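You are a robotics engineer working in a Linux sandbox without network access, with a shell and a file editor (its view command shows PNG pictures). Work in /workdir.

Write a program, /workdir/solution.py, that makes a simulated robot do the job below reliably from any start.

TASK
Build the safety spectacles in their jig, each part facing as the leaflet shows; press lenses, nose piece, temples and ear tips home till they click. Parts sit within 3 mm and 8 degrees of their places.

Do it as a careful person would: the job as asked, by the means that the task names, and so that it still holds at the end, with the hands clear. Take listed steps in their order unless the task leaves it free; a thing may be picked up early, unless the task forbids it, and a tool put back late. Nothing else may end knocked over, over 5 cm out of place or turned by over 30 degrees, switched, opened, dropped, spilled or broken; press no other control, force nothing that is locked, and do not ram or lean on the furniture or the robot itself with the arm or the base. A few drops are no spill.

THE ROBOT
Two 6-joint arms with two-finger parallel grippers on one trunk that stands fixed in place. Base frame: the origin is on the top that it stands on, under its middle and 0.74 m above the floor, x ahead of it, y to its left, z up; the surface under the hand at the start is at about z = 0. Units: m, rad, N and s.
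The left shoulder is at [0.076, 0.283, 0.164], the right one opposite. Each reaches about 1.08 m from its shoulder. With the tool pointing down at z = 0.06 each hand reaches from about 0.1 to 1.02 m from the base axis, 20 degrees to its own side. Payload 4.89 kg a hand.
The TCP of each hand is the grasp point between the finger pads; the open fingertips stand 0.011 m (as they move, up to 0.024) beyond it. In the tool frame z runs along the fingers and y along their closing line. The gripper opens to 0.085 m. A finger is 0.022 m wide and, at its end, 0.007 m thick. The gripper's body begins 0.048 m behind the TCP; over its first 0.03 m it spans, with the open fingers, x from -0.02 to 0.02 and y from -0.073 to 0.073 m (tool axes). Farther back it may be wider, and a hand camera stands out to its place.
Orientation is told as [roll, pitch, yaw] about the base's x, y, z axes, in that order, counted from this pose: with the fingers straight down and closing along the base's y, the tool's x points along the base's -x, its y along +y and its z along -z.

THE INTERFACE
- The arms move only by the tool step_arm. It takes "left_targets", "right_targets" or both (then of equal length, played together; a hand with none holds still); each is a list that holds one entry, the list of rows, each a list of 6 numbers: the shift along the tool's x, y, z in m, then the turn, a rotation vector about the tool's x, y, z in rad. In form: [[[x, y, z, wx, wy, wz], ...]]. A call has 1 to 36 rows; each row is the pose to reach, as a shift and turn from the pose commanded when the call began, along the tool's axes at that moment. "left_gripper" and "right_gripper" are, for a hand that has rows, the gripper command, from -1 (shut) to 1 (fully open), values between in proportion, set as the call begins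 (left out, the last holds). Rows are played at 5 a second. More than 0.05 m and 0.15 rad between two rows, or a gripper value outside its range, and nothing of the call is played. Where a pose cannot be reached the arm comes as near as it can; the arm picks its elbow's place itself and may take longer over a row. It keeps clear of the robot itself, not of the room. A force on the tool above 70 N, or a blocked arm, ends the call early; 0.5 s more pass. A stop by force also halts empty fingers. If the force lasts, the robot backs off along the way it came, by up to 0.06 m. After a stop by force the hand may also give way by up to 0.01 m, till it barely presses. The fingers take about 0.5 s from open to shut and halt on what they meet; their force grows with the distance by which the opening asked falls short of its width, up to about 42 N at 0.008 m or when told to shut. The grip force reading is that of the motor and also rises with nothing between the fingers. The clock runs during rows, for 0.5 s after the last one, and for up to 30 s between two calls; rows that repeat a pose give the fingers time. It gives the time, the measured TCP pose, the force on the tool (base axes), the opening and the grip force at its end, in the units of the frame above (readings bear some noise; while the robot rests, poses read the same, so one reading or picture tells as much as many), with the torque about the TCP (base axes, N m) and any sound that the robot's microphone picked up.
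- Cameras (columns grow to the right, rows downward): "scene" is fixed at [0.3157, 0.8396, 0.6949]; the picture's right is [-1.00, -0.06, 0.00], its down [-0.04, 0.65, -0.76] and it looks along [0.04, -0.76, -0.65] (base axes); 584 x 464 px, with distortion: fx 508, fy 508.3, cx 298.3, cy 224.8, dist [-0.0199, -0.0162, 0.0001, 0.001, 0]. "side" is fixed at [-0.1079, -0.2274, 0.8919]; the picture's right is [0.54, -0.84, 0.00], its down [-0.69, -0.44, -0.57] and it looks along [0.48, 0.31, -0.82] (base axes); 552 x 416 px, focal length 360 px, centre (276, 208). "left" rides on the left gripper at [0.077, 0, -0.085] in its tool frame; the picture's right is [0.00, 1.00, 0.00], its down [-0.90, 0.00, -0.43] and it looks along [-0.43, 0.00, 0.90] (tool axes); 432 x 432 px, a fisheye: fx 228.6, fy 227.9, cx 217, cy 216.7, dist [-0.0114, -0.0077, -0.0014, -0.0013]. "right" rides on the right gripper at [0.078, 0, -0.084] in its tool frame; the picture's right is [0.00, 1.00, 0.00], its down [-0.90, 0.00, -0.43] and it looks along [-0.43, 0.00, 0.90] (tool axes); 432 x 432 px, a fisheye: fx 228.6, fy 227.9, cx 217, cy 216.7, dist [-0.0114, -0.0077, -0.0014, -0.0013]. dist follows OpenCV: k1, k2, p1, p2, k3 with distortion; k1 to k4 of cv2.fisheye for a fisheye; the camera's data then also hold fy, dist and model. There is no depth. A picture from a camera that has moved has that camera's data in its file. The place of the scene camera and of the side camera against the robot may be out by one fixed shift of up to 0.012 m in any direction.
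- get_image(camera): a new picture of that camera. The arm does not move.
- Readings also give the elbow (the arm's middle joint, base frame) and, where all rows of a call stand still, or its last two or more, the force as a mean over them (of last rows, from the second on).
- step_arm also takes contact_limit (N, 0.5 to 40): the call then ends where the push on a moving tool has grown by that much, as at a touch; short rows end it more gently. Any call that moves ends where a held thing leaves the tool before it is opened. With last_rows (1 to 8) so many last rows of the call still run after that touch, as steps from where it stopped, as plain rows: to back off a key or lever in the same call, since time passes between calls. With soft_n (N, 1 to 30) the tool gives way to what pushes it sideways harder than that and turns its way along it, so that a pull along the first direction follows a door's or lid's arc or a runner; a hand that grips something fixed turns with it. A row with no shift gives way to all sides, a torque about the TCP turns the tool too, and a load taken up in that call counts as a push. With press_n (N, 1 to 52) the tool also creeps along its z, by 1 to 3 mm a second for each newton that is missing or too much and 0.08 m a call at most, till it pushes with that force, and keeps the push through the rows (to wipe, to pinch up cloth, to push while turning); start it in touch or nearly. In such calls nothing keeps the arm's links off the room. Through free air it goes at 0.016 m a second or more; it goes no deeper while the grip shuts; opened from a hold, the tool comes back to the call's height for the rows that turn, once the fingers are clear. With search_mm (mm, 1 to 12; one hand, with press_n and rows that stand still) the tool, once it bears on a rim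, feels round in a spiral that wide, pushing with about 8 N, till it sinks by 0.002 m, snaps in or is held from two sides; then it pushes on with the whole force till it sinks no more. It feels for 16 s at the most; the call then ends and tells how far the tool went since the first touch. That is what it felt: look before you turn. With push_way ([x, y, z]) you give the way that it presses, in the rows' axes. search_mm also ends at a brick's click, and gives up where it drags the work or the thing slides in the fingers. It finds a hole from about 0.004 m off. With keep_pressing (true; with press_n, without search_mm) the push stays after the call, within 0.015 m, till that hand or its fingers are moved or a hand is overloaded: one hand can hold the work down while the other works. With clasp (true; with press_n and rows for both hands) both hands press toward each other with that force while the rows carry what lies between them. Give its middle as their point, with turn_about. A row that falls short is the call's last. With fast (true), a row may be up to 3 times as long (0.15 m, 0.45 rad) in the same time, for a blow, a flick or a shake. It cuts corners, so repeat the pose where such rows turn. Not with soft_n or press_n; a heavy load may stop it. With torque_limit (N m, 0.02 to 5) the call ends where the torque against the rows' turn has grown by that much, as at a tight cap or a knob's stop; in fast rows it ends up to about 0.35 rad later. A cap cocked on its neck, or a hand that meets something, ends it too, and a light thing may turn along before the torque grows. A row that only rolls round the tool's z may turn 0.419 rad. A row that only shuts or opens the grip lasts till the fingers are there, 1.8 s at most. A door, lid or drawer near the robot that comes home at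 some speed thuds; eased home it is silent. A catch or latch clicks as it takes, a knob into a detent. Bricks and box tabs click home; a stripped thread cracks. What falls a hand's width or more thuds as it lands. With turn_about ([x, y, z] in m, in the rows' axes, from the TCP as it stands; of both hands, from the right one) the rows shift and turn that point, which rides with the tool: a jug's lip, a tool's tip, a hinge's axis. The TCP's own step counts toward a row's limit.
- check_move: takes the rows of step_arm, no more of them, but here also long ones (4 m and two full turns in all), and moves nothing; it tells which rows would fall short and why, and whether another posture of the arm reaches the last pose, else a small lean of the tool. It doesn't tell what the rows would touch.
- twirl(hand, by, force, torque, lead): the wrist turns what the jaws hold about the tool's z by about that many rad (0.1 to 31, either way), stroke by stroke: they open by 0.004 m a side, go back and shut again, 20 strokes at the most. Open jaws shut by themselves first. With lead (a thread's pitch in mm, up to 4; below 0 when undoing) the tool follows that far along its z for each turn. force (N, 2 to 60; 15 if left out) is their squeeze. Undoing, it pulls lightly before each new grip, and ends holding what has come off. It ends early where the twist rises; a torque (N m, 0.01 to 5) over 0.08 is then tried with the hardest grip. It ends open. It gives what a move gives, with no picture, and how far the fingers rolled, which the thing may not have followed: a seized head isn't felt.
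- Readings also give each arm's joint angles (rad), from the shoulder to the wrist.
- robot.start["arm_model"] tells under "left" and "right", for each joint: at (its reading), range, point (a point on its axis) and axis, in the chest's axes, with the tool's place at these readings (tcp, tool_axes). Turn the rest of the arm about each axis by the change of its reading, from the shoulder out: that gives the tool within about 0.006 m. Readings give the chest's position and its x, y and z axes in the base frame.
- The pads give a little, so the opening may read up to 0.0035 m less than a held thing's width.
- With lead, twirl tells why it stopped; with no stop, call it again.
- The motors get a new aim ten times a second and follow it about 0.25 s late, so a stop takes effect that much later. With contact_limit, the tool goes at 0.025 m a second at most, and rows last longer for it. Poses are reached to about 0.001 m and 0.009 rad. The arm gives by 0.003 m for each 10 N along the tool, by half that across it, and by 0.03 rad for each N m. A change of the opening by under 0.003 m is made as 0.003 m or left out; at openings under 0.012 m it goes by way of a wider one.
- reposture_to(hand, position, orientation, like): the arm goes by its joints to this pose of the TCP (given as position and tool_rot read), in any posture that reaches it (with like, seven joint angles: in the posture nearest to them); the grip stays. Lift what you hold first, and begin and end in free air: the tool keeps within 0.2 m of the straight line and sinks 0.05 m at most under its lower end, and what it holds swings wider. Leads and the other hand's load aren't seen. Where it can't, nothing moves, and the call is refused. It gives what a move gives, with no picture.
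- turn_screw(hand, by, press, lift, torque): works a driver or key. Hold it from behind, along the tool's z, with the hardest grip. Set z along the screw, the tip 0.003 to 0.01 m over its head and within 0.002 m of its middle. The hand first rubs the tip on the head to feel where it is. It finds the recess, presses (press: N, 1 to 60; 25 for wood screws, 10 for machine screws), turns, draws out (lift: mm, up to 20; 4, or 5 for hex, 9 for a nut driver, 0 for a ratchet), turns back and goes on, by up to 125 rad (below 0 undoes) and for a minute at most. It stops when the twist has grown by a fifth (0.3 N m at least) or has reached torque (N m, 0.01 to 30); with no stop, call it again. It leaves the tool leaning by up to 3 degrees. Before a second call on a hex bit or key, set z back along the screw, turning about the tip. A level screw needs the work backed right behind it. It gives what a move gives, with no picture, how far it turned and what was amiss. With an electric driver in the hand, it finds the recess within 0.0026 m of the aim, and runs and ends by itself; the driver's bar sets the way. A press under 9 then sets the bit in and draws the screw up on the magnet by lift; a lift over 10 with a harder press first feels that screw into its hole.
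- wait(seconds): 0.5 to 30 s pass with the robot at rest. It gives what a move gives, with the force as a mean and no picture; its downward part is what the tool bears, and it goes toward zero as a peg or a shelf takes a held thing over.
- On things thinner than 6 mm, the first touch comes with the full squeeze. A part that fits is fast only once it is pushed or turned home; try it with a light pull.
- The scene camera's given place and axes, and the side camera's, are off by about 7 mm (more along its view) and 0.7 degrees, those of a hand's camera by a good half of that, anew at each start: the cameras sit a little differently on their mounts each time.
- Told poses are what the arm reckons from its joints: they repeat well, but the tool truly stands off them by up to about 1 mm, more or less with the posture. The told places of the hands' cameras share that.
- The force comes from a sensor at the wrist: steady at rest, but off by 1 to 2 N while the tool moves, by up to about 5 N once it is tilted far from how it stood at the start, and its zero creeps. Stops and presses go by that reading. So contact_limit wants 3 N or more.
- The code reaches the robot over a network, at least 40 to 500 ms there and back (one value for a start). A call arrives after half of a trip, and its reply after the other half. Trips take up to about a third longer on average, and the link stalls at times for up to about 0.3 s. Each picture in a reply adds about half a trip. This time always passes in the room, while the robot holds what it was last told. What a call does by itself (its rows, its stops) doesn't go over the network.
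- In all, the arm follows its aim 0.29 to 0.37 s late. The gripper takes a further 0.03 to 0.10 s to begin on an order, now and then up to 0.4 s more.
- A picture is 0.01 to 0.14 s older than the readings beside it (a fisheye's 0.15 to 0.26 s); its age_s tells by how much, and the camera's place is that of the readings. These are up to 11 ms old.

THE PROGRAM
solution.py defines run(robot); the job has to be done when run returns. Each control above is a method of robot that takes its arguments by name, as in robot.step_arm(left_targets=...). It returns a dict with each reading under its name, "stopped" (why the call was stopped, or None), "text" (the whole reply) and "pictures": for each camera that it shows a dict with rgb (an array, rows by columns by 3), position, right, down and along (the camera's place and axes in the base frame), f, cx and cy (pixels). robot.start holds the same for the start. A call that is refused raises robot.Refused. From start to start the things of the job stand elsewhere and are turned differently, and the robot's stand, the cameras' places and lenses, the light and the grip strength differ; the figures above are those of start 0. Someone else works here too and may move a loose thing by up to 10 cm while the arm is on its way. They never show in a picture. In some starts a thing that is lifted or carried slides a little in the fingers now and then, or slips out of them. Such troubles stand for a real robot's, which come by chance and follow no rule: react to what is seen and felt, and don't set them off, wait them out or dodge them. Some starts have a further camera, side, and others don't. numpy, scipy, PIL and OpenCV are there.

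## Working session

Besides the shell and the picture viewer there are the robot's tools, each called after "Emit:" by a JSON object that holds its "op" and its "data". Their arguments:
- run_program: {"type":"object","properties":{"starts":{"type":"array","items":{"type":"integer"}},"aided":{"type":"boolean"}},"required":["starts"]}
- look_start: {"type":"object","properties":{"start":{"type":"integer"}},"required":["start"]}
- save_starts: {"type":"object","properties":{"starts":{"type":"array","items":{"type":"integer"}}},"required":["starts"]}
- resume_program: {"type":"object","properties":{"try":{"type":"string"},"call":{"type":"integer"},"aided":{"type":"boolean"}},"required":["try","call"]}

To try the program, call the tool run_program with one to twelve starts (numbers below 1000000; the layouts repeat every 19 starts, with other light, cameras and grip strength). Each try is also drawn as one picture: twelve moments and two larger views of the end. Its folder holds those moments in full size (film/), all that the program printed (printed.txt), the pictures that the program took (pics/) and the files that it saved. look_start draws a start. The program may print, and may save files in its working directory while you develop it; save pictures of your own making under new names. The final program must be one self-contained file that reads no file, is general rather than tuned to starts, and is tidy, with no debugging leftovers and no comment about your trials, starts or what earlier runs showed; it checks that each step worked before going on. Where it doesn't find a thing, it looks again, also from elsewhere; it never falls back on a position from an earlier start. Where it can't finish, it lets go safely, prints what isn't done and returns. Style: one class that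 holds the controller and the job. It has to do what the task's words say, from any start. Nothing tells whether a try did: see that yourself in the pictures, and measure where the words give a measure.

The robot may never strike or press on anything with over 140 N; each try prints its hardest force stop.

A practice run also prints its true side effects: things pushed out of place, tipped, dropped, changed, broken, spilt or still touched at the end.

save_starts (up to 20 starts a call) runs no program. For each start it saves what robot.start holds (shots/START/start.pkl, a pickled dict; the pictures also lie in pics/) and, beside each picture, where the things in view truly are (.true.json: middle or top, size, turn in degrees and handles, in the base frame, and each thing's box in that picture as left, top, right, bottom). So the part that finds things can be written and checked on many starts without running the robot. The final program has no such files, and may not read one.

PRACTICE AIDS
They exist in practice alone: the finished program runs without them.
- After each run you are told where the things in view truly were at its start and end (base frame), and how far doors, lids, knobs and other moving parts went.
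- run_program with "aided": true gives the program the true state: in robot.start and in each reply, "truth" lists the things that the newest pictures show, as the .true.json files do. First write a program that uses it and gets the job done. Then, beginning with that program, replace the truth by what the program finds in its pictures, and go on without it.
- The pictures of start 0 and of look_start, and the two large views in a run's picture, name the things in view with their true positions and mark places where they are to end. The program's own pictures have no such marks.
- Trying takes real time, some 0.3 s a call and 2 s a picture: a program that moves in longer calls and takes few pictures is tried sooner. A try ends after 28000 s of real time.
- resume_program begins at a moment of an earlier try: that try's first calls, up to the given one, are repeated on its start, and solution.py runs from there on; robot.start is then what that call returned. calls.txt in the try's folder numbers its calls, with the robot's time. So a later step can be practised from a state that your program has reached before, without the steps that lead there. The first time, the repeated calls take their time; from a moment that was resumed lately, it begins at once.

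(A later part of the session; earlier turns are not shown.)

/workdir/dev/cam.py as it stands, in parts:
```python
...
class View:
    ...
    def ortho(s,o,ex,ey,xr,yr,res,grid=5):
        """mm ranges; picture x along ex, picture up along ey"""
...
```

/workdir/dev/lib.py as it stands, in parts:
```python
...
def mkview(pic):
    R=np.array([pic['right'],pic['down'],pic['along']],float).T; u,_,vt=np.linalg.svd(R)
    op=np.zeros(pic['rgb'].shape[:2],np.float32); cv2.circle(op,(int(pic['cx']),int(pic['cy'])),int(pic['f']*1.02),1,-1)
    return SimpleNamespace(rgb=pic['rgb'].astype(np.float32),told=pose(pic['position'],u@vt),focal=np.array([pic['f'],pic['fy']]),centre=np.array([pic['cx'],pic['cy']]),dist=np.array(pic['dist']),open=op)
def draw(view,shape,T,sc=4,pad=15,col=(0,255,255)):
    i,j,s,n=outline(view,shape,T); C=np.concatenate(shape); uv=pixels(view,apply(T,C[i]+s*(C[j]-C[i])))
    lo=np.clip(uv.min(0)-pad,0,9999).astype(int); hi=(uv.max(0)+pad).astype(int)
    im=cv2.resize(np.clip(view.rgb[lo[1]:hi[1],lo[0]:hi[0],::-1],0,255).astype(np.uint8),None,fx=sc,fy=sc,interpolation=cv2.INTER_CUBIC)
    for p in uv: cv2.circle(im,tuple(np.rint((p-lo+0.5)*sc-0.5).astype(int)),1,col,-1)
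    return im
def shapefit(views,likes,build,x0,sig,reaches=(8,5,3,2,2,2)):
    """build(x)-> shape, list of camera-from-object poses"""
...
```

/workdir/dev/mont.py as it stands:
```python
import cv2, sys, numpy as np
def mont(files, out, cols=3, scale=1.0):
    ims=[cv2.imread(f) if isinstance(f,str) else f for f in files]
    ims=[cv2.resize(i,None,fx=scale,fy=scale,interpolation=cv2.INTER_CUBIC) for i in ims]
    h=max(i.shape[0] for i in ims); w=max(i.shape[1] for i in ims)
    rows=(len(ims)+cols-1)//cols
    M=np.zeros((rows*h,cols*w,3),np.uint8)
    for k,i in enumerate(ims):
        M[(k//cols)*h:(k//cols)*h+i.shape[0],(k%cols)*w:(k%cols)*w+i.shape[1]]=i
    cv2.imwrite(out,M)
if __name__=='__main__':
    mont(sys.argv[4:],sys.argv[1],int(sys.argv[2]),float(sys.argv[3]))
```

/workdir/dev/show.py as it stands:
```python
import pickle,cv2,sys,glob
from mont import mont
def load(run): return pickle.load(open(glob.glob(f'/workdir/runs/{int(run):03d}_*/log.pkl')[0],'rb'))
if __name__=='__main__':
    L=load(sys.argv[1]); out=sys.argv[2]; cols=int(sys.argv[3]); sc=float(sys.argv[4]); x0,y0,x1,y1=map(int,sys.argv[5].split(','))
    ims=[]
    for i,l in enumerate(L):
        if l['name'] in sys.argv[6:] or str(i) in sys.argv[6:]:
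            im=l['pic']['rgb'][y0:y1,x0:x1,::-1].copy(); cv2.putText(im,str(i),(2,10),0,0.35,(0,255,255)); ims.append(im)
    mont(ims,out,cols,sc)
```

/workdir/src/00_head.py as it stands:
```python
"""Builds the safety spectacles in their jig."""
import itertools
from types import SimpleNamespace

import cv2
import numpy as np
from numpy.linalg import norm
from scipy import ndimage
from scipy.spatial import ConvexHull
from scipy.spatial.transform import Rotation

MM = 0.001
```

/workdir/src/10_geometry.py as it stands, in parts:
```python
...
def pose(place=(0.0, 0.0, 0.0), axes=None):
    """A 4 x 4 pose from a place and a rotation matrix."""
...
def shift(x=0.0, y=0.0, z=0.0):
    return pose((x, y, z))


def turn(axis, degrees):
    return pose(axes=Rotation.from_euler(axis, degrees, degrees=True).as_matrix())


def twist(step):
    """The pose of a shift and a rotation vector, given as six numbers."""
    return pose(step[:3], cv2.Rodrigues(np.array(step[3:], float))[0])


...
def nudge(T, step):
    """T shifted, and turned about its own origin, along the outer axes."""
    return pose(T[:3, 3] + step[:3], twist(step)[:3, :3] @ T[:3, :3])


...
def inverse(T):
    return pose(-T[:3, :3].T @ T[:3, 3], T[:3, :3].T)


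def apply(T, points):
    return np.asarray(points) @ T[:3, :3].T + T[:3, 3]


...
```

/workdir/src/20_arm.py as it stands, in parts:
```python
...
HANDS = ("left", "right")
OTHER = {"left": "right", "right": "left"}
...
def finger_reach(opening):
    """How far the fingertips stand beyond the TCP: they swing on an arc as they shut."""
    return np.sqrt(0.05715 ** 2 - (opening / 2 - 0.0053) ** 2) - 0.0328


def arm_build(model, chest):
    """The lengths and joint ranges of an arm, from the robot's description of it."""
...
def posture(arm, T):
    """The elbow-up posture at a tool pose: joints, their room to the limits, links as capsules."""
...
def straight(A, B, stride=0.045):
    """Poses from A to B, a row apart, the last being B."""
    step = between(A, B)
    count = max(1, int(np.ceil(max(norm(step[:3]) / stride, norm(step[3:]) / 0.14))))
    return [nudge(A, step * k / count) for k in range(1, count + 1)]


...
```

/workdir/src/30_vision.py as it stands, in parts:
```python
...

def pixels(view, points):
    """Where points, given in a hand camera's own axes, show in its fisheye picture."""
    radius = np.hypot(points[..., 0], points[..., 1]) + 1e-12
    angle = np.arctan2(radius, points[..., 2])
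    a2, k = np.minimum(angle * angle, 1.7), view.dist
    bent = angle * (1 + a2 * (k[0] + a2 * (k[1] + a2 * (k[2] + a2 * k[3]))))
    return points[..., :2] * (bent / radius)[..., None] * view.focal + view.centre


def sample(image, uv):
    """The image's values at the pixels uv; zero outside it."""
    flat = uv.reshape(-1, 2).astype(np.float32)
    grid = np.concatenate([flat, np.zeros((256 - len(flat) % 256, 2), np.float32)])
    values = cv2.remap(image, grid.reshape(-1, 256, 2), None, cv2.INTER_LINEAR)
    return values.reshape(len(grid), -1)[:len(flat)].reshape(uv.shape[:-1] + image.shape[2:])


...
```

```bash
cd /workdir/dev; cat > m8.py <<'E'
from lib import *
import pickle
M=pickle.load(open('mounts.pkl','rb'))
L7=load(7); L3=load(3); L4=load(4); L5=pickle.load(open('../runs/005_start0/log.pkl','rb'))
def box(x0,x1,y0,y1,z0,z1): return np.array(list(itertools.product((x0,x1),(y0,y1),(z0,z1))))*MM
def oval(a,b,z,e,n=32):
    t=(np.arange(n)+.5)*2*np.pi/n; c,s=np.cos(t),np.sin(t); c,s=np.sign(c)*abs(c)**.8,np.sign(s)*abs(s)**.8; r=(abs(c)**e+abs(s)**e)**(-1/e)
    return np.c_[a*r*c,b*r*s,np.full(n,z)]*MM
def lg(rgb): a=np.log(rgb+6); return a[...,0],a[...,1],a[...,2]
def ramp(x,a,b): return np.clip((x-a)/(b-a),0,1).astype(np.float32)
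def orange(rgb): r,g,b=lg(rgb); return ramp(r-g,0.15,0.5)
def amber(rgb): r,g,b=lg(rgb); return ramp((r+g)/2-b,0.2,0.7)*ramp(r-g,-.1,0.05)
def blue(rgb): r,g,b=lg(rgb); return ramp(b-np.maximum(r,g),.1,.4)
def notgreen(rgb): r,g,b=lg(rgb); return ramp(g-(r+b)/2,0.33,0.18)
ims=[]
def run(name,ls,like,P,make,T0,sigT,sig=None,show=(0,1),sc=4):
    V=[mkview(l['pic']) for l in ls]; C=[v.told@twist(M[0,l['cam']][:6]) for v,l in zip(V,ls)]
    def build(x):
        T=nudge(T0,x[:6]); return make(SimpleNamespace(**dict(zip(P,x[6:])))),[inverse(c)@T for c in C]
    x,sd=shapefit(V,[like(v.rgb) for v in V],build,np.r_[np.zeros(6),list(P.values())],np.r_[sigT,[(sig or {}).get(k,1) for k in P]],(10,8,5,3,3,2,2,2))
    print(name,np.round(x[:6]*1000,1),{k:round(float(a),1) for k,a in zip(P,x[6:])})
    sh,Ts=build(x)
    for k in show:
        im=draw(V[k],sh,Ts[k],sc,8); f=380/max(im.shape[:2]); ims.append(cv2.resize(im,None,fx=f,fy=f,interpolation=cv2.INTER_AREA))
def nose(p):
    out=[box(-p.w,p.w,-p.d,p.d,0,p.h),box(-1.9,1.9,-2.9,2.9,-p.peg,0)]
    for s in(-1,1): out.append(np.r_[box(s*p.a0,s*p.a1,-p.d,-p.d,p.z0,p.z1),box(s*p.b0,s*p.b1,-p.l,-p.l,p.z2,p.z3)])
    return out
run('nose',L7[3:7]+[l for l in L5 if l['name']=='nose piece']+[L4[7]],orange,dict(w=6,d=5,h=11,peg=4.5,a0=2.5,a1=6,b0=6.5,b1=10,l=22,z0=0,z1=11,z2=0,z3=11),nose,
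    shift(.222,.096,.006)@turn('z',90)@turn('x',15)@shift(0,.009,-.003),[.002]*3+[.001,.1,.05],show=(0,1,3))
def ring(t,y0,y1,z0,z1,c):
    return np.array([(sx*(t-c*a),y0+(y1-y0)*u,z0+(z1-z0)*u) for sx in(-1,1) for a,u in((1,0),(0,.15),(0,.85),(1,1))])*MM
def tip(p):
    R=[ring(p.t0,-p.w,p.w,0,0,p.c),ring(p.t0,-p.w,p.w,p.z1,p.z1,p.c),ring(p.t2,p.a2,p.b2,p.z2,p.z2+3,p.c),ring(p.t3,p.a3,p.b3,p.z3,p.z3+5,p.c),ring(p.t4,p.a4,p.b4,p.z4,p.z5,p.c)]
    return [np.r_[a,b] for a,b in zip(R,R[1:])]
hold=[l for l in L5 if l['name']=='temple holder']
run('tip',L7[7:10]+hold[:3]+[L4[14]][:0],orange,dict(t0=4.5,w=6,c=1,z1=15,t2=4.3,a2=-7,b2=3.5,z2=23,t3=3.5,a3=-14,b3=-5.5,z3=33,t4=3,a4=-19,b4=-13,z4=40,z5=43),tip,shift(.3406,-.173,.012)@turn('z',-111),[.002]*2+[.0003,.001,.001,.02],show=(0,1,2))
def temple(p):
    R=[box(-p.t0,p.t0,-p.w0,p.w0,15,15),box(-p.t1,p.t1,-p.w1,p.w1,40,40),box(-p.t2,p.t2,-p.w2,p.w2,65,65),box(-p.t3,p.t3,-p.w3,p.w3,90,90),box(-p.t4,p.t4,-p.w4,p.w4,p.h,p.h)]
    return [np.r_[a,b] for a,b in zip(R,R[1:])]
run('temple',L7[10:12]+hold,blue,dict(t0=2.3,w0=5.5,t1=2.2,w1=5,t2=2,w2=4.5,t3=1.8,w3=3.5,t4=1.8,w4=3.5,h=115),temple,shift(.315,-.035,.012)@turn('z',-111),[.002]*2+[.0001,.01,.01,.03],show=(0,1))
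def lens(p): return [np.r_[oval(p.a0,p.b0,0,p.e),oval(p.a,p.b,p.z1,p.e),oval(p.a*.6,p.b*.6,p.z2,p.e)]]
run('lens',L7[12:14]+[l for l in L5 if l['name']=='lens rest'],amber,dict(a0=24.5,b0=17,a=24.5,b=17,e=3.6,z1=5.5,z2=7.5),lens,shift(.319,.317,.021)@turn('z',-109),[.002]*2+[.0003,.001,.001,.03])
def shield(p):
    o=[(-8,0),(-p.y0,0),(-p.y1,p.z1),(-p.y2,p.z2),(-p.y3,p.z3),(-8,p.z3-1)]
    return [box(-p.t,p.t,-p.w,p.w,0,p.h),np.array([(s*p.u,y,z) for s in(-1,1) for y,z in o])*MM]
run('shield',L3[13:15]+[l for l in L5 if l['name']=='side shield' and l['tool'][l['cam']][1,3]<-0.05]+[L7[0],L7[2]],notgreen,dict(t=4.5,w=8,h=24,u=1.2,y0=30,y1=28,z1=15,y2=19,z2=30,y3=10,z3=35),shield,shift(.184,-.105,0)@turn('z',89)@shift(0,.011,0),[.002]*2+[.001,.001,.001,.03])
run('holder',hold+L7[7:12]+[L7[0]],notgreen,dict(a=85,b=70,h=12),lambda p:[box(-p.a,p.a,-p.b,p.b,0,p.h)],shift(.325,-.103,0)@turn('z',-111),[.002]*2+[.001,.001,.001,.03],show=(),sc=1)
run('rest',[l for l in L5 if l['name']=='lens rest']+L7[12:14],notgreen,dict(a=85,b=70,h=12),lambda p:[box(-p.a,p.a,-p.b,p.b,0,p.h)],shift(.305,.369,0)@turn('z',-109),[.002]*2+[.0003,.001,.001,.03],sig=dict(h=5),show=(),sc=1)
run('jig',L3[:13],notgreen,dict(a=95,b=43,h=6,c=80,d=33,k=26),lambda p:[box(-p.a,p.a,-p.b,p.b,0,p.h),box(-p.c,p.c,-p.d,p.d,0,p.k)],shift(.3,.15,0)@turn('z',-90),[.002]*2+[.0003,.001,.001,.03],sig=dict(h=3,a=3,b=3,k=.01),show=(),sc=1)
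mont(ims,'../v/a.png',5)
d=M[0,'right'][:6]; A=turn('z',-111)
mont([View(hold[1]['pic'],d).ortho([.325,-.103,z],A[:3,0],A[:3,1],(-95,95),(-75,75),0.3,10) for z in(.012,.03)]+[View(L3[4]['pic'],d).ortho([.3,.15,.028],[0,-1,0],[1,0,0],(-100,100),(-75,75),0.3,10)],'../v/b.png',3)
E
python3 m8.py
```

```text
median px 0.3223730767209876 n 841 of 857
nose [ 1.5 -1.   1.  -0.1 26.9  3.7] {'w': 5.9, 'd': 5.1, 'h': 9.4, 'peg': 4.9, 'a0': 2.2, 'a1': 6.4, 'b0': 6.3, 'b1': 9.4, 'l': 21.6, 'z0': 0.3, 'z1': 9.3, 'z2': 0.4, 'z3': 10.3}
median px 0.21278448305075906 n 613 of 613
tip [ 0.6 -1.   0.  -0.   0.   6.6] {'t0': 4.4, 'w': 6.0, 'c': 1.5, 'z1': 15.0, 't2': 4.0, 'a2': -7.2, 'b2': 2.6, 'z2': 22.9, 't3': 4.2, 'a3': -13.9, 'b3': -6.5, 'z3': 33.7, 't4': 3.3, 'a4': -18.7, 'b4': -12.8, 'z4': 42.0, 'z5': 43.0}
median px 0.21522318330340778 n 452 of 536
temple [ 0.  -1.4  0.   6.7 34.  -7.8] {'t0': 2.8, 'w0': 5.8, 't1': 2.1, 'w1': 5.2, 't2': 2.0, 'w2': 4.0, 't3': 1.9, 'w3': 3.0, 't4': 1.9, 'w4': 2.9, 'h': 114.7}
median px 0.201559044513494 n 533 of 540
lens [ 1.1 -1.3  0.3  0.1  0.   3.4] {'a0': 24.0, 'b0': 16.6, 'a': 24.3, 'b': 16.9, 'e': 3.7, 'z1': 7.2, 'z2': 7.5}
median px 0.24788942469275216 n 582 of 641
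shield [ 0.6 -1.4 -0.   0.  -0.3 10.1] {'t': 4.6, 'w': 7.6, 'h': 23.8, 'u': 1.1, 'y0': 30.8, 'y1': 28.7, 'z1': 15.7, 'y2': 19.5, 'z2': 30.3, 'y3': 10.1, 'z3': 34.7}
median px 0.14047269241097113 n 2552 of 3978
holder [ 0.8 -1.1  2.3  0.3 -0.7  5.7] {'a': 84.7, 'b': 69.9, 'h': 9.8}
median px 0.18568915286211743 n 1712 of 2247
rest [ 0.7 -1.  -0.7  0.3 -1.7  4.9] {'a': 84.6, 'b': 70.0, 'h': 12.7}
median px 0.3967545497675934 n 4942 of 9227
jig [ 1.  -0.9 -0.5 -0.7 -0.4 -0.3] {'a': 98.9, 'b': 43.9, 'h': 8.1, 'c': 81.2, 'd': 31.4, 'k': 26.0}
```

View /workdir/v/a.png

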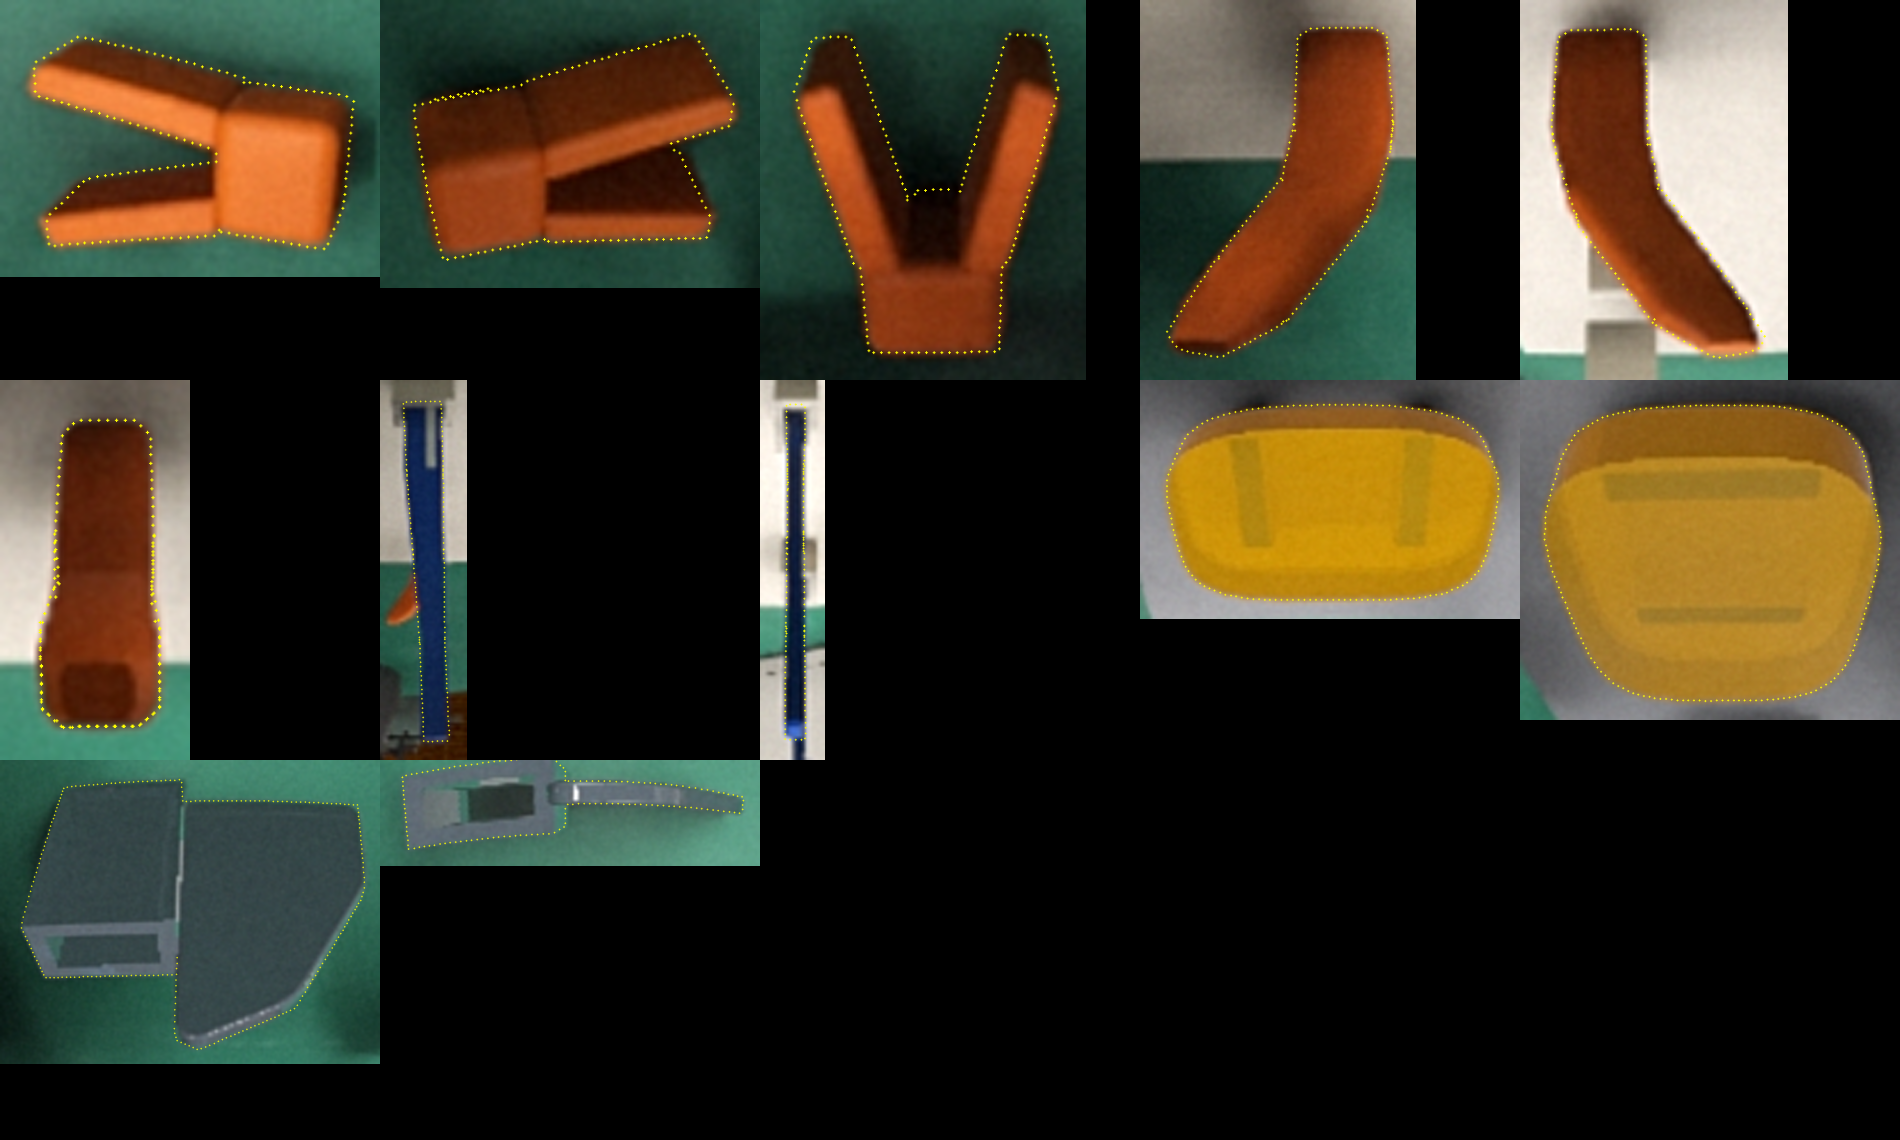

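View /workdir/v/b.png

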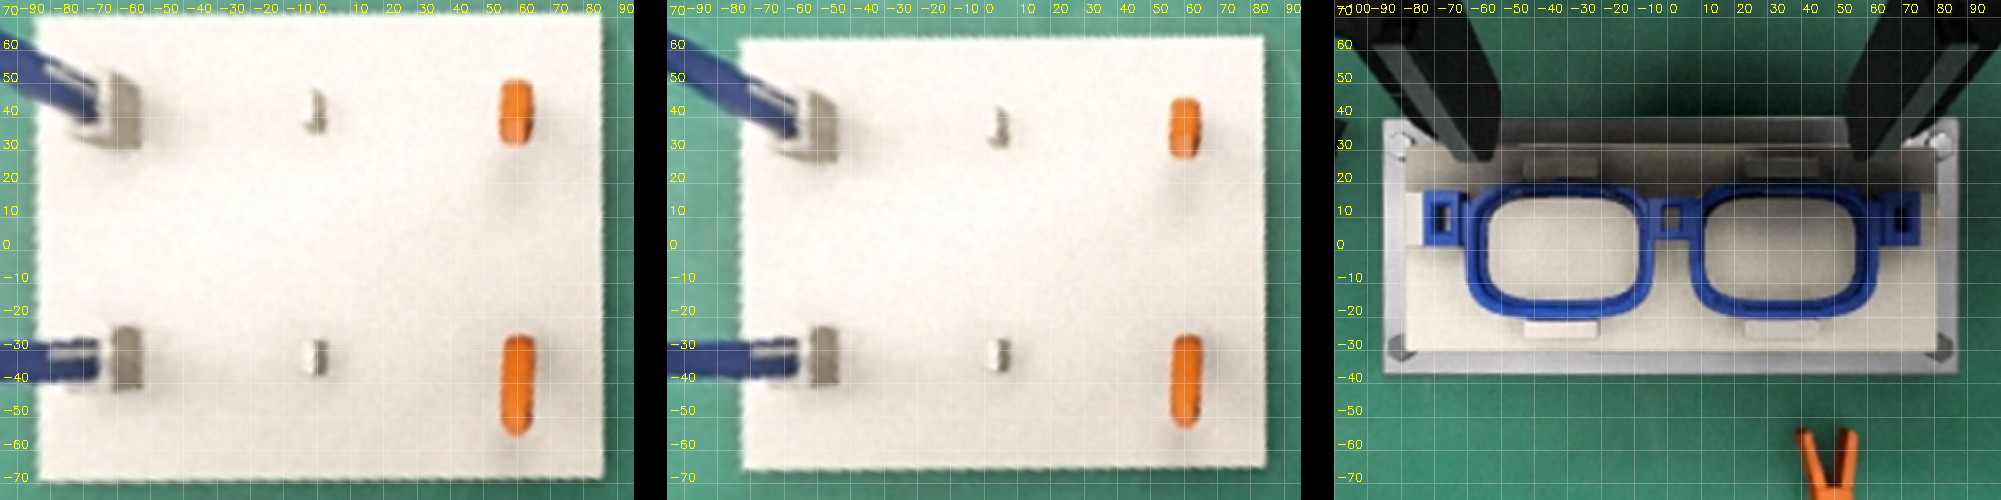

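```bash
cd /workdir; cat > src/15_shapes.py <<'E'


# ---------------------------------------------------------------- the things, as convex pieces
# All share the frame's axes: x along the frame, y toward its brow, z up. Sizes are given in mm.

def block(x0, x1, y0, y1, z0, z1):
    return np.array(list(itertools.product((x0, x1), (y0, y1), (z0, z1)))) * MM


def oval(half_x, half_y, z, fullness):
    angle = (np.arange(32) + 0.5) * np.pi / 16
    x, y = (np.sign(v) * np.abs(v) ** 0.8 for v in (np.cos(angle), np.sin(angle)))
    radius = (np.abs(x) ** fullness + np.abs(y) ** fullness) ** (-1 / fullness)
    return np.column_stack([half_x * radius * x, half_y * radius * y, np.full(32, z)]) * MM


def section(half_x, y0, y1, z0, z1, bevel=0.0):
    """A cut through a rod, from its edge at (y0, z0) to that at (y1, z1)."""
    corners = ((bevel, 0), (0, 0.15), (0, 0.85), (bevel, 1)) if bevel else ((0, 0), (0, 1))
    return MM * np.array([(side * (half_x - cut), y0 + (y1 - y0) * at, z0 + (z1 - z0) * at)
                          for side in (-1, 1) for cut, at in corners])


def rod(*sections):
    return [np.concatenate(pair) for pair in zip(sections, sections[1:])]


def frame_shape():
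    pieces = [block(-8.5, 8.5, 2.8, 15.2, 0, 5.6)]
    rim = np.stack([oval(27.8, 20.55, 0, 3.47), oval(27.8, 20.55, 5.0, 3.47),
                    oval(23.0, 15.55, 1.5, 3.65), oval(23.0, 15.55, 0, 3.65)], axis=1)
    for side in (-1, 1):
        pieces += [np.concatenate([rim[k], rim[k - 1]]) + [side * 0.033, 0, 0] for k in range(32)]
        pieces += [block(side * 61.5, side * 71.5, 1, 17, 0, 7.5), block(side * 58, side * 63, 1, 14.2, 0, 5)]
    return pieces


def nose_wing(side):
    return np.concatenate([block(side * 2.4, side * 6.2, -5, -5, 0.2, 9.6),
                           block(side * 6.3, side * 9.5, -21.7, -21.7, 0.3, 10.0)])


SHIELD_WING = ((-7.6, 0), (-30.7, 0), (-28.7, 15.7), (-19.5, 30.3), (-10.1, 34.7), (-7.6, 34.0))
SHAPES = {
    "frame": frame_shape(),
    "lens": [np.concatenate([oval(24.1, 16.7, 0, 3.7), oval(24.35, 16.9, 7.4, 3.7)])],
    "nose piece": [block(-5.9, 5.9, -5, 5, 0, 9.6), block(-1.9, 1.9, -2.9, 2.9, -4.9, 0),
                   nose_wing(-1), nose_wing(1)],
    "temple": rod(section(2.3, -5.5, 5.5, 0, 0), section(2.2, -5.4, 5.5, 30, 30),
                  section(1.85, -0.5, 5.5, 88, 88), section(1.85, -0.4, 5.5, 115, 115)),
    "side shield": [block(-4.55, 4.55, -7.7, 7.7, 0, 24),
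                    MM * np.array([(x, y, z) for x in (-1.15, 1.15) for y, z in SHIELD_WING])],
    "ear tip": rod(section(4.5, -6, 6, 0, 0, 1.5), section(4.5, -6, 6, 15, 15, 1.5),
                   section(4.1, -7.2, 2.6, 22.9, 25.9, 1.5), section(4.1, -13.9, -6.5, 33.7, 38.7, 1.5),
                   section(3.3, -18.7, -12.8, 42, 43, 1.5)),
    "holder": [block(-85, 85, -70, 70, 0, 12)] + [
        piece for y in (-34, 38) for piece in (block(-66, -54, y - 9, y + 9, 12, 27),
                                               block(-2, 2, y - 5, y + 5, 12, 30))],
    "lens rest": [block(-85, 85, -70, 70, 0, 12), block(-61, -29, 16, 46, 12, 21),
                  block(29, 61, 16, 46, 12, 21)],
    "jig": [block(-99, 99, -44, 44, 0, 8), block(-81, 81, -32, 32, 8, 26), block(-79, 79, -26, 26, 26, 31)],
}
E
cd dev; cat > m9.py <<'E'
from lib import *
import pickle
M=pickle.load(open('mounts.pkl','rb'))
np.set_printoptions(precision=2,suppress=True,linewidth=200)
for s in (0,1,2,4,5,6):
    L=pickle.load(open(f'../runs/005_start{s}/log.pkl','rb'))
    TT={(t['name'],tuple(t['centre'])):t for l in L for t in l['truth'] if 'size' in t}.values()
    for h in HANDS:
        D={}
        for l in L:
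            if l['cam']!=h: continue
            v=mkview(l['pic']); C=inverse(v.told@twist(M[s,h][:6])); a=np.log(v.rgb+6); f=np.dstack([a[...,0]-a[...,1],a[...,2]-a[...,1],a[...,1]]).astype(np.float32)
            m=(f[...,0]<-.3)&(f[...,1]<-.05); D.setdefault('mat',[]).append(np.median(f[m],0))
            for t in TT:
                T=pose(t['centre'])@turn('z',t['yaw'])
                for nm,key,p in (('safety frame front','jig',[.033,0,-.004]),('safety frame front','blue',[.033,-.018,0]),('safety frame front','base',[0,-.041,-.022]),('temple holder','hold',[0.03,0,-.003]),('lens rest','rest',[.04,-.03,0]),('safety lens','lens',[0,0,0]),('nose piece','nose',[0,.009,0.003]),('side shield','shield',[0,.01,-.004])):
                    if t['name']==nm:
                        q=apply(C,apply(T,p)); uv=pixels(v,q)
                        if uv[1]<240 and norm(uv-v.centre)<200 and norm(q)<.35: D.setdefault(key,[]).append(sample(f,uv[None])[0])
        print(s,h[0],' '.join(f"{k}{np.median(D[k],0)}"+(f"±{np.std(D[k],0)[:2]}" if k in('jig',) else '') for k in sorted(D)))
E
python3 m9.py
```

```text
0 l base[ 0.04 -0.02  5.29] blue[-0.28  0.61  4.4 ] hold[ 0.05 -0.07  5.52] jig[ 0.06 -0.07  5.39]±[0.02 0.01] lens[ 0.35 -2.15  4.99] mat[-0.62 -0.22  4.87] nose[ 0.73 -0.73  4.68] rest[ 0.03 -0.    5.03] shield[-0.21  0.    4.44]
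0 r base[0.01 0.01 5.34] blue[-0.24  0.49  4.65] hold[ 0.03 -0.04  5.49] jig[ 0.02 -0.03  5.48]±[0.01 0.02] lens[ 0.28 -2.    4.97] mat[-0.65 -0.19  4.94] nose[ 0.61 -0.71  4.75] shield[-0.23  0.02  4.55]
1 l base[0.02 0.   4.88] blue[-0.27  0.6   3.97] hold[ 0.05 -0.07  5.19] jig[ 0.05 -0.06  5.06]±[0. 0.] lens[ 0.35 -2.06  4.7 ] mat[-0.66 -0.21  4.5 ] nose[ 0.87 -1.2   4.06] rest[0.02 0.01 4.77] shield[-0.07 -0.03  4.59]
1 r base[-0.01  0.02  5.13] blue[-0.24  0.54  4.27] hold[ 0.   -0.02  5.43] jig[ 0.01 -0.03  5.3 ]±[0.01 0.02] mat[-0.66 -0.17  4.84] nose[ 0.54 -0.73  4.86] shield[-0.03  0.    4.92]
2 l base[-0.01  0.02  5.22] blue[-0.49  0.77  4.29] hold[ 0.02 -0.04  5.42] jig[ 0.01 -0.03  5.39]±[0.   0.01] lens[ 0.3  -2.2   4.97] mat[-0.69 -0.17  4.78] nose[ 0.59 -0.74  4.79] rest[-0.03  0.04  5.01] shield[-0.28 -0.    4.42]
2 r base[-0.01  0.03  5.08] blue[-0.46  0.72  4.13] hold[ 0.02 -0.03  5.46] jig[ 0.02 -0.04  5.32]±[0.   0.01] mat[-0.68 -0.17  4.76] shield[-0.19  0.03  4.58]
4 l base[-0.02  0.03  5.3 ] blue[-0.46  0.71  4.42] hold[ 0.01 -0.04  5.37] jig[ 0.   -0.01  5.5 ]±[0.   0.01] lens[ 0.22 -2.15  5.16] mat[-0.63 -0.15  5.11] nose[ 0.42 -0.57  5.14] rest[-0.02  0.04  5.14] shield[-0.13  0.07  4.92]
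4 r base[-0.01  0.03  5.3 ] blue[-0.4   0.63  4.56] hold[-0.   -0.    5.54] jig[-0.   -0.01  5.53]±[0.01 0.01] mat[-0.63 -0.16  5.04] rest[-0.02  0.04  5.12] shield[-0.14  0.02  4.94]
5 l base[-0.01  0.05  4.98] blue[-0.38  0.72  4.49] jig[ 0.   -0.03  5.26]±[0.   0.01] lens[ 0.33 -2.21  4.81] mat[-0.68 -0.15  4.7 ] nose[ 0.53 -0.62  4.87] rest[-0.02  0.07  4.82] shield[-0.13  0.12  4.54]
5 r base[-0.03  0.02  5.04] blue[-0.3   0.61  4.33] hold[ 0.01 -0.03  5.53] jig[ 0.01 -0.03  5.33]±[0.01 0.02] lens[ 0.3  -2.06  4.98] mat[-0.67 -0.16  4.88] nose[ 0.57 -0.77  4.84] rest[-0.03  0.06  4.72] shield[-0.15  0.1   4.77]
6 l base[-0.07  0.01  5.21] blue[-0.5   0.64  4.46] jig[-0.04 -0.03  5.41]±[0.   0.01] lens[ 0.24 -2.25  4.96] mat[-0.73 -0.19  4.94] nose[ 0.43 -0.65  4.98] rest[-0.08  0.02  4.98] shield[-0.13  0.04  4.85]
6 r base[ 0.01 -0.01  5.2 ] blue[-0.33  0.6   4.24] hold[ 0.03 -0.05  5.45] jig[ 0.03 -0.06  5.41]±[0.01 0.02] mat[-0.64 -0.21  4.96] shield[-0.09  0.03  4.89]
```

```bash
cd /workdir; cat >> src/20_arm.py <<'E'


def filled(x, y, z, step, radius):
    """Balls (x, y, z, radius) that fill a box given by its three ranges in mm."""
    axes = [np.linspace(low + radius, high - radius, int(np.ceil((high - low - 2 * radius) / step)) + 1)
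            for low, high in (x, y, z)]
    return np.array([(*place, radius) for place in itertools.product(*axes)]) * MM


# A finger, measured from the middle of its tip's inner edge, and what stays still on the hand.
FINGER = np.concatenate([filled((-11, 11), (0, 7), (-10, 0), 3, 0.5),
                         filled((-11, 11), (0, 7), (-38, -8), 4, 3.4),
                         filled((-8, 8), (5, 13.5), (-40, -6), 4, 4),
                         filled((-14, 14), (0, 32), (-58, -39), 7, 7)])
PALM = np.concatenate([filled((-20, 20), (-44, 44), (-105, -49), 12, 12),
                       filled((-16, 16), (-70, 70), (-78, -52), 12, 12),
                       filled((67, 102), (-19, 19), (-119, -82), 9, 9),
                       filled((36, 76), (-10, 10), (-128, -102), 10, 9)])


def hand_balls(opening):
    """Balls that fill the hand at an opening, in the tool's axes."""
    finger = FINGER + [0, opening / 2, finger_reach(opening), 0]
    knuckle = np.linspace([0, opening / 2 + 0.022, finger_reach(opening) - 0.05, 0.015],
                          [0, 0.056, -0.066, 0.015], 5)
    half = np.concatenate([finger, knuckle])
    return np.concatenate([half, half * [1, -1, 1, 1], PALM])


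def link_balls(links):
    return np.concatenate([np.linspace([*a, r], [*b, r], int(norm(b - a) / 0.025) + 2) for a, b, r in links])


def carry(T, balls):
    return np.column_stack([apply(T, balls[:, :3]), balls[:, 3]])


def solids(T, shape):
    """The boxes round a shape's pieces at the pose T, each as its pose and half sizes."""
    return [(T @ pose((piece.min(0) + piece.max(0)) / 2), (piece.max(0) - piece.min(0)) / 2) for piece in shape]


def clearance(balls, boxes):
    """The least distance between balls and boxes; below zero where they overlap."""
    low, high = balls[:, :3].min(0) - 0.1, balls[:, :3].max(0) + 0.1
    least = 0.03
    for T, half in boxes:
        extent = np.abs(T[:3, :3]) @ half
        if (T[:3, 3] + extent > low).all() and (T[:3, 3] - extent < high).all():
            out = np.abs((balls[:, :3] - T[:3, 3]) @ T[:3, :3]) - half
            least = min(least, (norm(np.maximum(out, 0), axis=1) + np.minimum(out.max(1), 0) - balls[:, 3]).min())
    return least


def apart(some, others):
    """The least distance between two sets of balls."""
    return (cdist(some[:, :3], others[:, :3]) - some[:, 3:] - others[:, 3]).min()
E
sed -i 's/from scipy.spatial import ConvexHull/from scipy.spatial.distance import cdist/' src/00_head.py
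cd dev; cat > m10.py <<'E'
from lib import *
import pickle,re
C=pickle.load(open('../runs/007_start0/checks.pkl','rb'))
s=pickle.load(open('../shots/0/start.pkl','rb')); arm={h:arm_build(s['arm_model'][h],np.array(s['chest position'])) for h in HANDS}
HB=hand_balls(0.085)
def meas(h,T,O,pole):
    P=posture(arm[h],T); Q=posture(arm[OTHER[h]],O)
    hand=carry(T,HB); wr=link_balls(P.links[5:]); mov=np.r_[hand,link_balls(P.links[2:])]
    oth=[apart(mov,link_balls(Q.links[k:k+1])) for k in range(3)]+[apart(mov,np.r_[link_balls(Q.links[3:]),carry(O,HB)])]
    own=[apart(np.r_[hand,wr],link_balls(P.links[k:k+1])) for k in range(3)]+[apart(hand,link_balls(P.links[4:5]))]
    return oth+own+[clearance(mov,pole)]
pole=solids(np.eye(4),[block(-45,45,-45,45,0,45),block(-100,100,-25,25,70,100),block(-80,20,-25,25,0,600)])
B=[];OK=[]
for h,rows,txt,O in C:
    m=re.search(r'row (\d+): (.*?); short by ([\d.]+) m',txt)
    if not m: OK.append(np.min([meas(h,T,O,pole) for T in straight(rows[-2],rows[-1],0.02)],0)); continue
    if int(m[1])==len(rows) and 'meet' in m[2] and 0.005<float(m[3])<0.19:
        T=shift(z=float(m[3]))@rows[-1]; B.append((m[2][-4:],h,T,np.array(meas(h,T,O,pole))))
names='obase oshoul oupper orest base shoul upper fore pole'.split()
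for k,n in enumerate(names):
    v=np.array([b[3][k] for b in B if np.argmin(np.where(np.arange(9)==8,b[3]+(0.05 if b[3][8]>=0.03 else 0),b[3]))==k])*1000; o=np.sort([x[k] for x in OK])*1000
    print(n,len(v),np.round(np.percentile(v,[0,10,50,90,100])) if len(v) else '','ok min',np.round(o[:6]))
pickle.dump((B,C),open('bound.pkl','wb'))
print([c[2][:120] for c in C if 'joint' in c[2]][:3])
L=load(2); d=np.load('d_s0_right.npy')
g=lambda im:(255*(im/255.)**0.5).astype(np.uint8)
mont([g(View(L[i]['pic'],d).ortho([0,0,z],[0,-1,0],[1,0,0],(-80,80),(-60,140),0.5,20)) for z in(0.07,.1) for i in (8,9)],'../v/a.png',4)
E
python3 m10.py
```

```text
obase 0  ok min [ 38.  52.  65. 137. 138. 145.]
oshoul 7 [11. 11. 19. 26. 35.] ok min [-1.  4.  6.  7. 10. 17.]
oupper 10 [-14.  -7.   3.  11.  13.] ok min [16. 19. 24. 27. 28. 29.]
orest 0  ok min [54. 56. 61. 65. 69. 70.]
base 3 [16. 18. 24. 27. 28.] ok min [27. 37. 37. 38. 40. 40.]
shoul 29 [ 3. 10. 18. 24. 25.] ok min [ 9. 20. 25. 26. 27. 28.]
upper 9 [22. 23. 24. 28. 29.] ok min [20. 20. 23. 25. 25. 27.]
fore 0  ok min [29. 30. 45. 48. 56. 69.]
pole 49 [-67. -41. -19.  -1.   5.] ok min [-43. -39. -38. -36. -31. -31.]
['left hand would fall short: row 9, 10, 11, 12 (row 9: joint 6 at its end (1 is at the shoulder); short by 0.007 m and 0.', 'left hand would fall short: row 10, 11, 12, 13 (row 10: joint 6 at its end (1 is at the shoulder); short by 0.009 m and ', 'left hand would fall short: row 9, 10, 11, 12 (row 9: joint 6 at its end (1 is at the shoulder); short by 0.006 m and 0.']
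```

View /workdir/v/a.png

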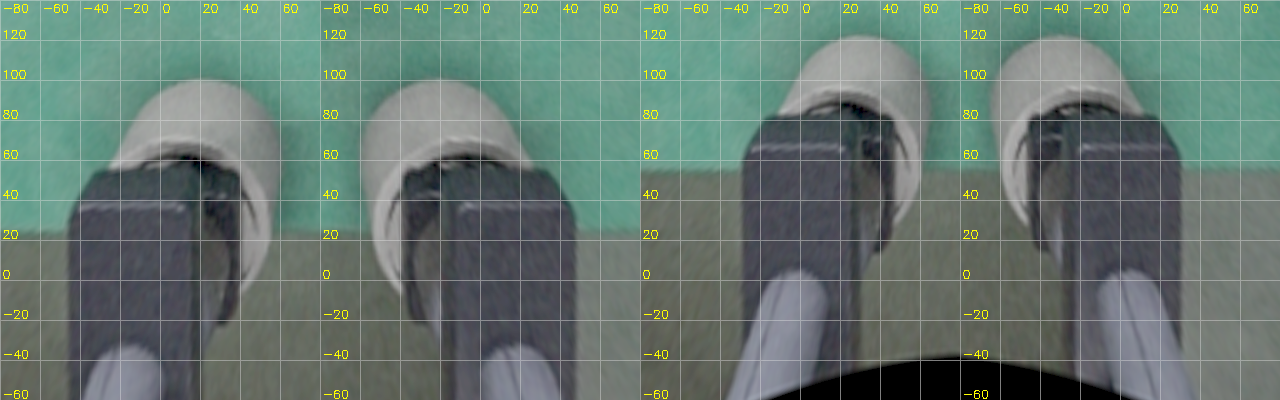

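```bash
cd /workdir/dev; sed -i 's/^pole=.*/pole=solids(np.eye(4),[block(-44,44,-44,44,0,75),block(-100,70,-28,28,78,103)])+solids(shift(-.005,0,.1)@turn("y",-12),[block(-17,17,-17,17,0,700)])/' m10.py; cat >> m10.py <<'E'
for b in B:
    if np.argmin(np.where(np.arange(9)==8,b[3]+(0.05 if b[3][8]>=0.03 else 0),b[3]))==8:
        P=posture(arm[b[1]],b[2]); hand=carry(b[2],HB); a=np.r_[hand,link_balls(P.links[4:])]
        d=[min(clearance(a[i:i+1],[p]) for p in pole) for i in range(0,len(a))]; i=int(np.argmin(d))
        print(int(d[i]*1000),np.round(a[i]*1000).astype(int).tolist(),'link' if i>=len(hand) else np.round(HB[i,:3]*1000).astype(int).tolist(),end=' | ')
E
python3 m10.py | tail -3
```

```text
pole 42 [-17. -16.  -6.   2.   9.] ok min [-23. -23. -22. -21. -21. -20.]
['left hand would fall short: row 9, 10, 11, 12 (row 9: joint 6 at its end (1 is at the shoulder); short by 0.007 m and 0.', 'left hand would fall short: row 10, 11, 12, 13 (row 10: joint 6 at its end (1 is at the shoulder); short by 0.009 m and ', 'left hand would fall short: row 9, 10, 11, 12 (row 9: joint 6 at its end (1 is at the shoulder); short by 0.006 m and 0.']
-5 [31, 39, 53, 0] [-10, -49, 10] | 9 [29, 34, 266, 44] link | 1 [26, -49, 74, 3] [8, -46, -16] | -4 [38, 25, 102, 3] [-8, -46, -16] | -9 [53, 25, 96, 7] [7, 50, -35] | -8 [-25, 27, 438, 44] link | -2 [2, -12, 205, 15] [0, 64, -39] | -15 [58, -17, 95, 7] [7, -56, -35] | -6 [-14, 7, 237, 9] [93, -10, -91] | -16 [52, -16, 102, 15] [0, -64, -39] | 5 [11, -29, 169, 12] [4, -58, -66] | -13 [44, -19, 92, 4] [4, -52, -18] | -5 [23, -29, 70, 0] [10, -43, 10] | -14 [26, 31, 64, 4] [0, -52, 1] | -17 [58, 21, 80, 15] [0, -56, -66] | -16 [65, 24, 93, 12] [8, 0, -61] | -7 [-15, 38, 374, 44] link | -12 [37, -14, 91, 0] [-5, 49, 10] | -13 [31, -29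, 100, 15] [0, 64, -39] | -2 [-4, 10, 210, 9] [93, 10, -91] | -15 [45, 25, 102, 15] [0, -64, -39] | 1 [6, -50, 81, 7] [-7, 68, -35] | 1 [14, 11, 172, 15] [0, -64, -39] | -15 [43, 2, 90, 3] [8, -46, -24] | -6 [48, 29, 97, 7] [7, 50, -35] | 4 [3, -28, 206, 12] [4, -58, -66] | -3 [1, 21, 209, 15] [0, 64, -39] | -16 [32, -11, 96, 9] [93, 10, -91] | -6 [-10, 7, 384, 44] link | -5 [68, -29, 93, 7] [7, -56, -35] | -2 [-17, 0, 270, 9] [93, -10, -110] | -7 [28, -35, 105, 15] [0, 58, -59] | -2 [27, -25, 101, 0] [-5, -43, 10] | -2 [7, 11, 186, 15] [0, -64, -39] | -16 [37, -12, 91, 4] [4, -52, -14] | 1 [10, 13, 122, 0] [10, 49, 10] | -15 [34, 9, 103, 15] [0, 64, -39] | -5 [-9, -10, 219, 9] [93, 10, -91] | -6 [-22, 8, 271, 9] [93, -10, -110] | -16 [39, 11, 90, 4] [4, -52, -25] | -5 [8, 16, 167, 15] [0, 64, -39] | 2 [12, -12, 184, 15] [0, 64, -39] | 
```

```bash
cd /workdir
python3 - <<'E'
s=open('src/30_vision.py').read()
s=s.replace('''def pixels(view''','''def ramp(value, zero, one):
    return np.clip((value - zero) / (one - zero), 0, 1).astype(np.float32)


def colour_maps(rgb):
    """How well each pixel fits each colour of the job, with the green mat as the reference."""
    red, green, blue = np.log(cv2.GaussianBlur(rgb, (0, 0), 0.5) + 4).transpose(2, 0, 1)
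    mat = (green - red > 0.4) & (green - blue > 0.05) & (green > 3.5)
    level = np.median(green)
    if mat.sum() > 2000:
        level = np.median(green[mat])
        red = red - np.clip(np.median((red - green)[mat]) + 0.68, -0.08, 0.08)
        blue = blue - np.clip(np.median((blue - green)[mat]) + 0.18, -0.08, 0.08)
    redder = red - green - 0.45 * (green - blue)
    maps = {"blue": ramp(blue - np.maximum(red, green), 0.15, 0.35),
            "orange": ramp(red - green, 0.15, 0.38) * ramp(redder, -0.15, 0.0),
            "amber": ramp(green - blue, 0.4, 0.8) * ramp(red - green, -0.15, 0.0) * ramp(redder, 0.1, -0.05),
            "solid": ramp(green - (red + blue) / 2, 0.33, 0.2)}
    maps["pale"] = maps["solid"] * ramp(green - level, -0.1, 0.3)
    grey = ramp(green - (red + blue) / 2, 0.3, 0.18) * (1 - maps["blue"]) * ramp(red - blue, 0.3, 0.15)
    maps["slate"] = grey * ramp(blue - red, -0.06, 0.02) * ramp(green - level, 0.5, 0.3)
    around = cv2.medianBlur(np.clip(40 * green, 0, 255).astype(np.uint8), 61) / 40
    maps["dusky"] = grey * np.maximum(ramp(around - green, 0.08, 0.3), ramp(blue - red, 0.13, 0.22))
    return maps


def pixels(view''')
open('src/30_vision.py','w').write(s)
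E
cd dev; cat > m11.py <<'E'
from lib import *
import pickle
ims=[]
for s,k in ((0,1),(1,4),(6,0),(6,1),(5,4),(4,4)):
    L=[l for l in pickle.load(open(f'../runs/005_start{s}/log.pkl','rb')) if l['name']=='side shield']
    v=mkview(L[k]['pic']); m=colour_maps(v.rgb); c=(slice(40,280),slice(96,336))
    ims.append(np.vstack([L[k]['pic']['rgb'][c][...,::-1]]+[(np.dstack(x)[c]*255).astype(np.uint8) for x in ([m['slate']]*3,[m['dusky']]*3,[m['blue'],m['amber']+m['pale']*.3,m['orange']])]))
mont(ims,'../v/a.png',6,1.3)
E
python3 m11.py
```

```text
(no output)
```

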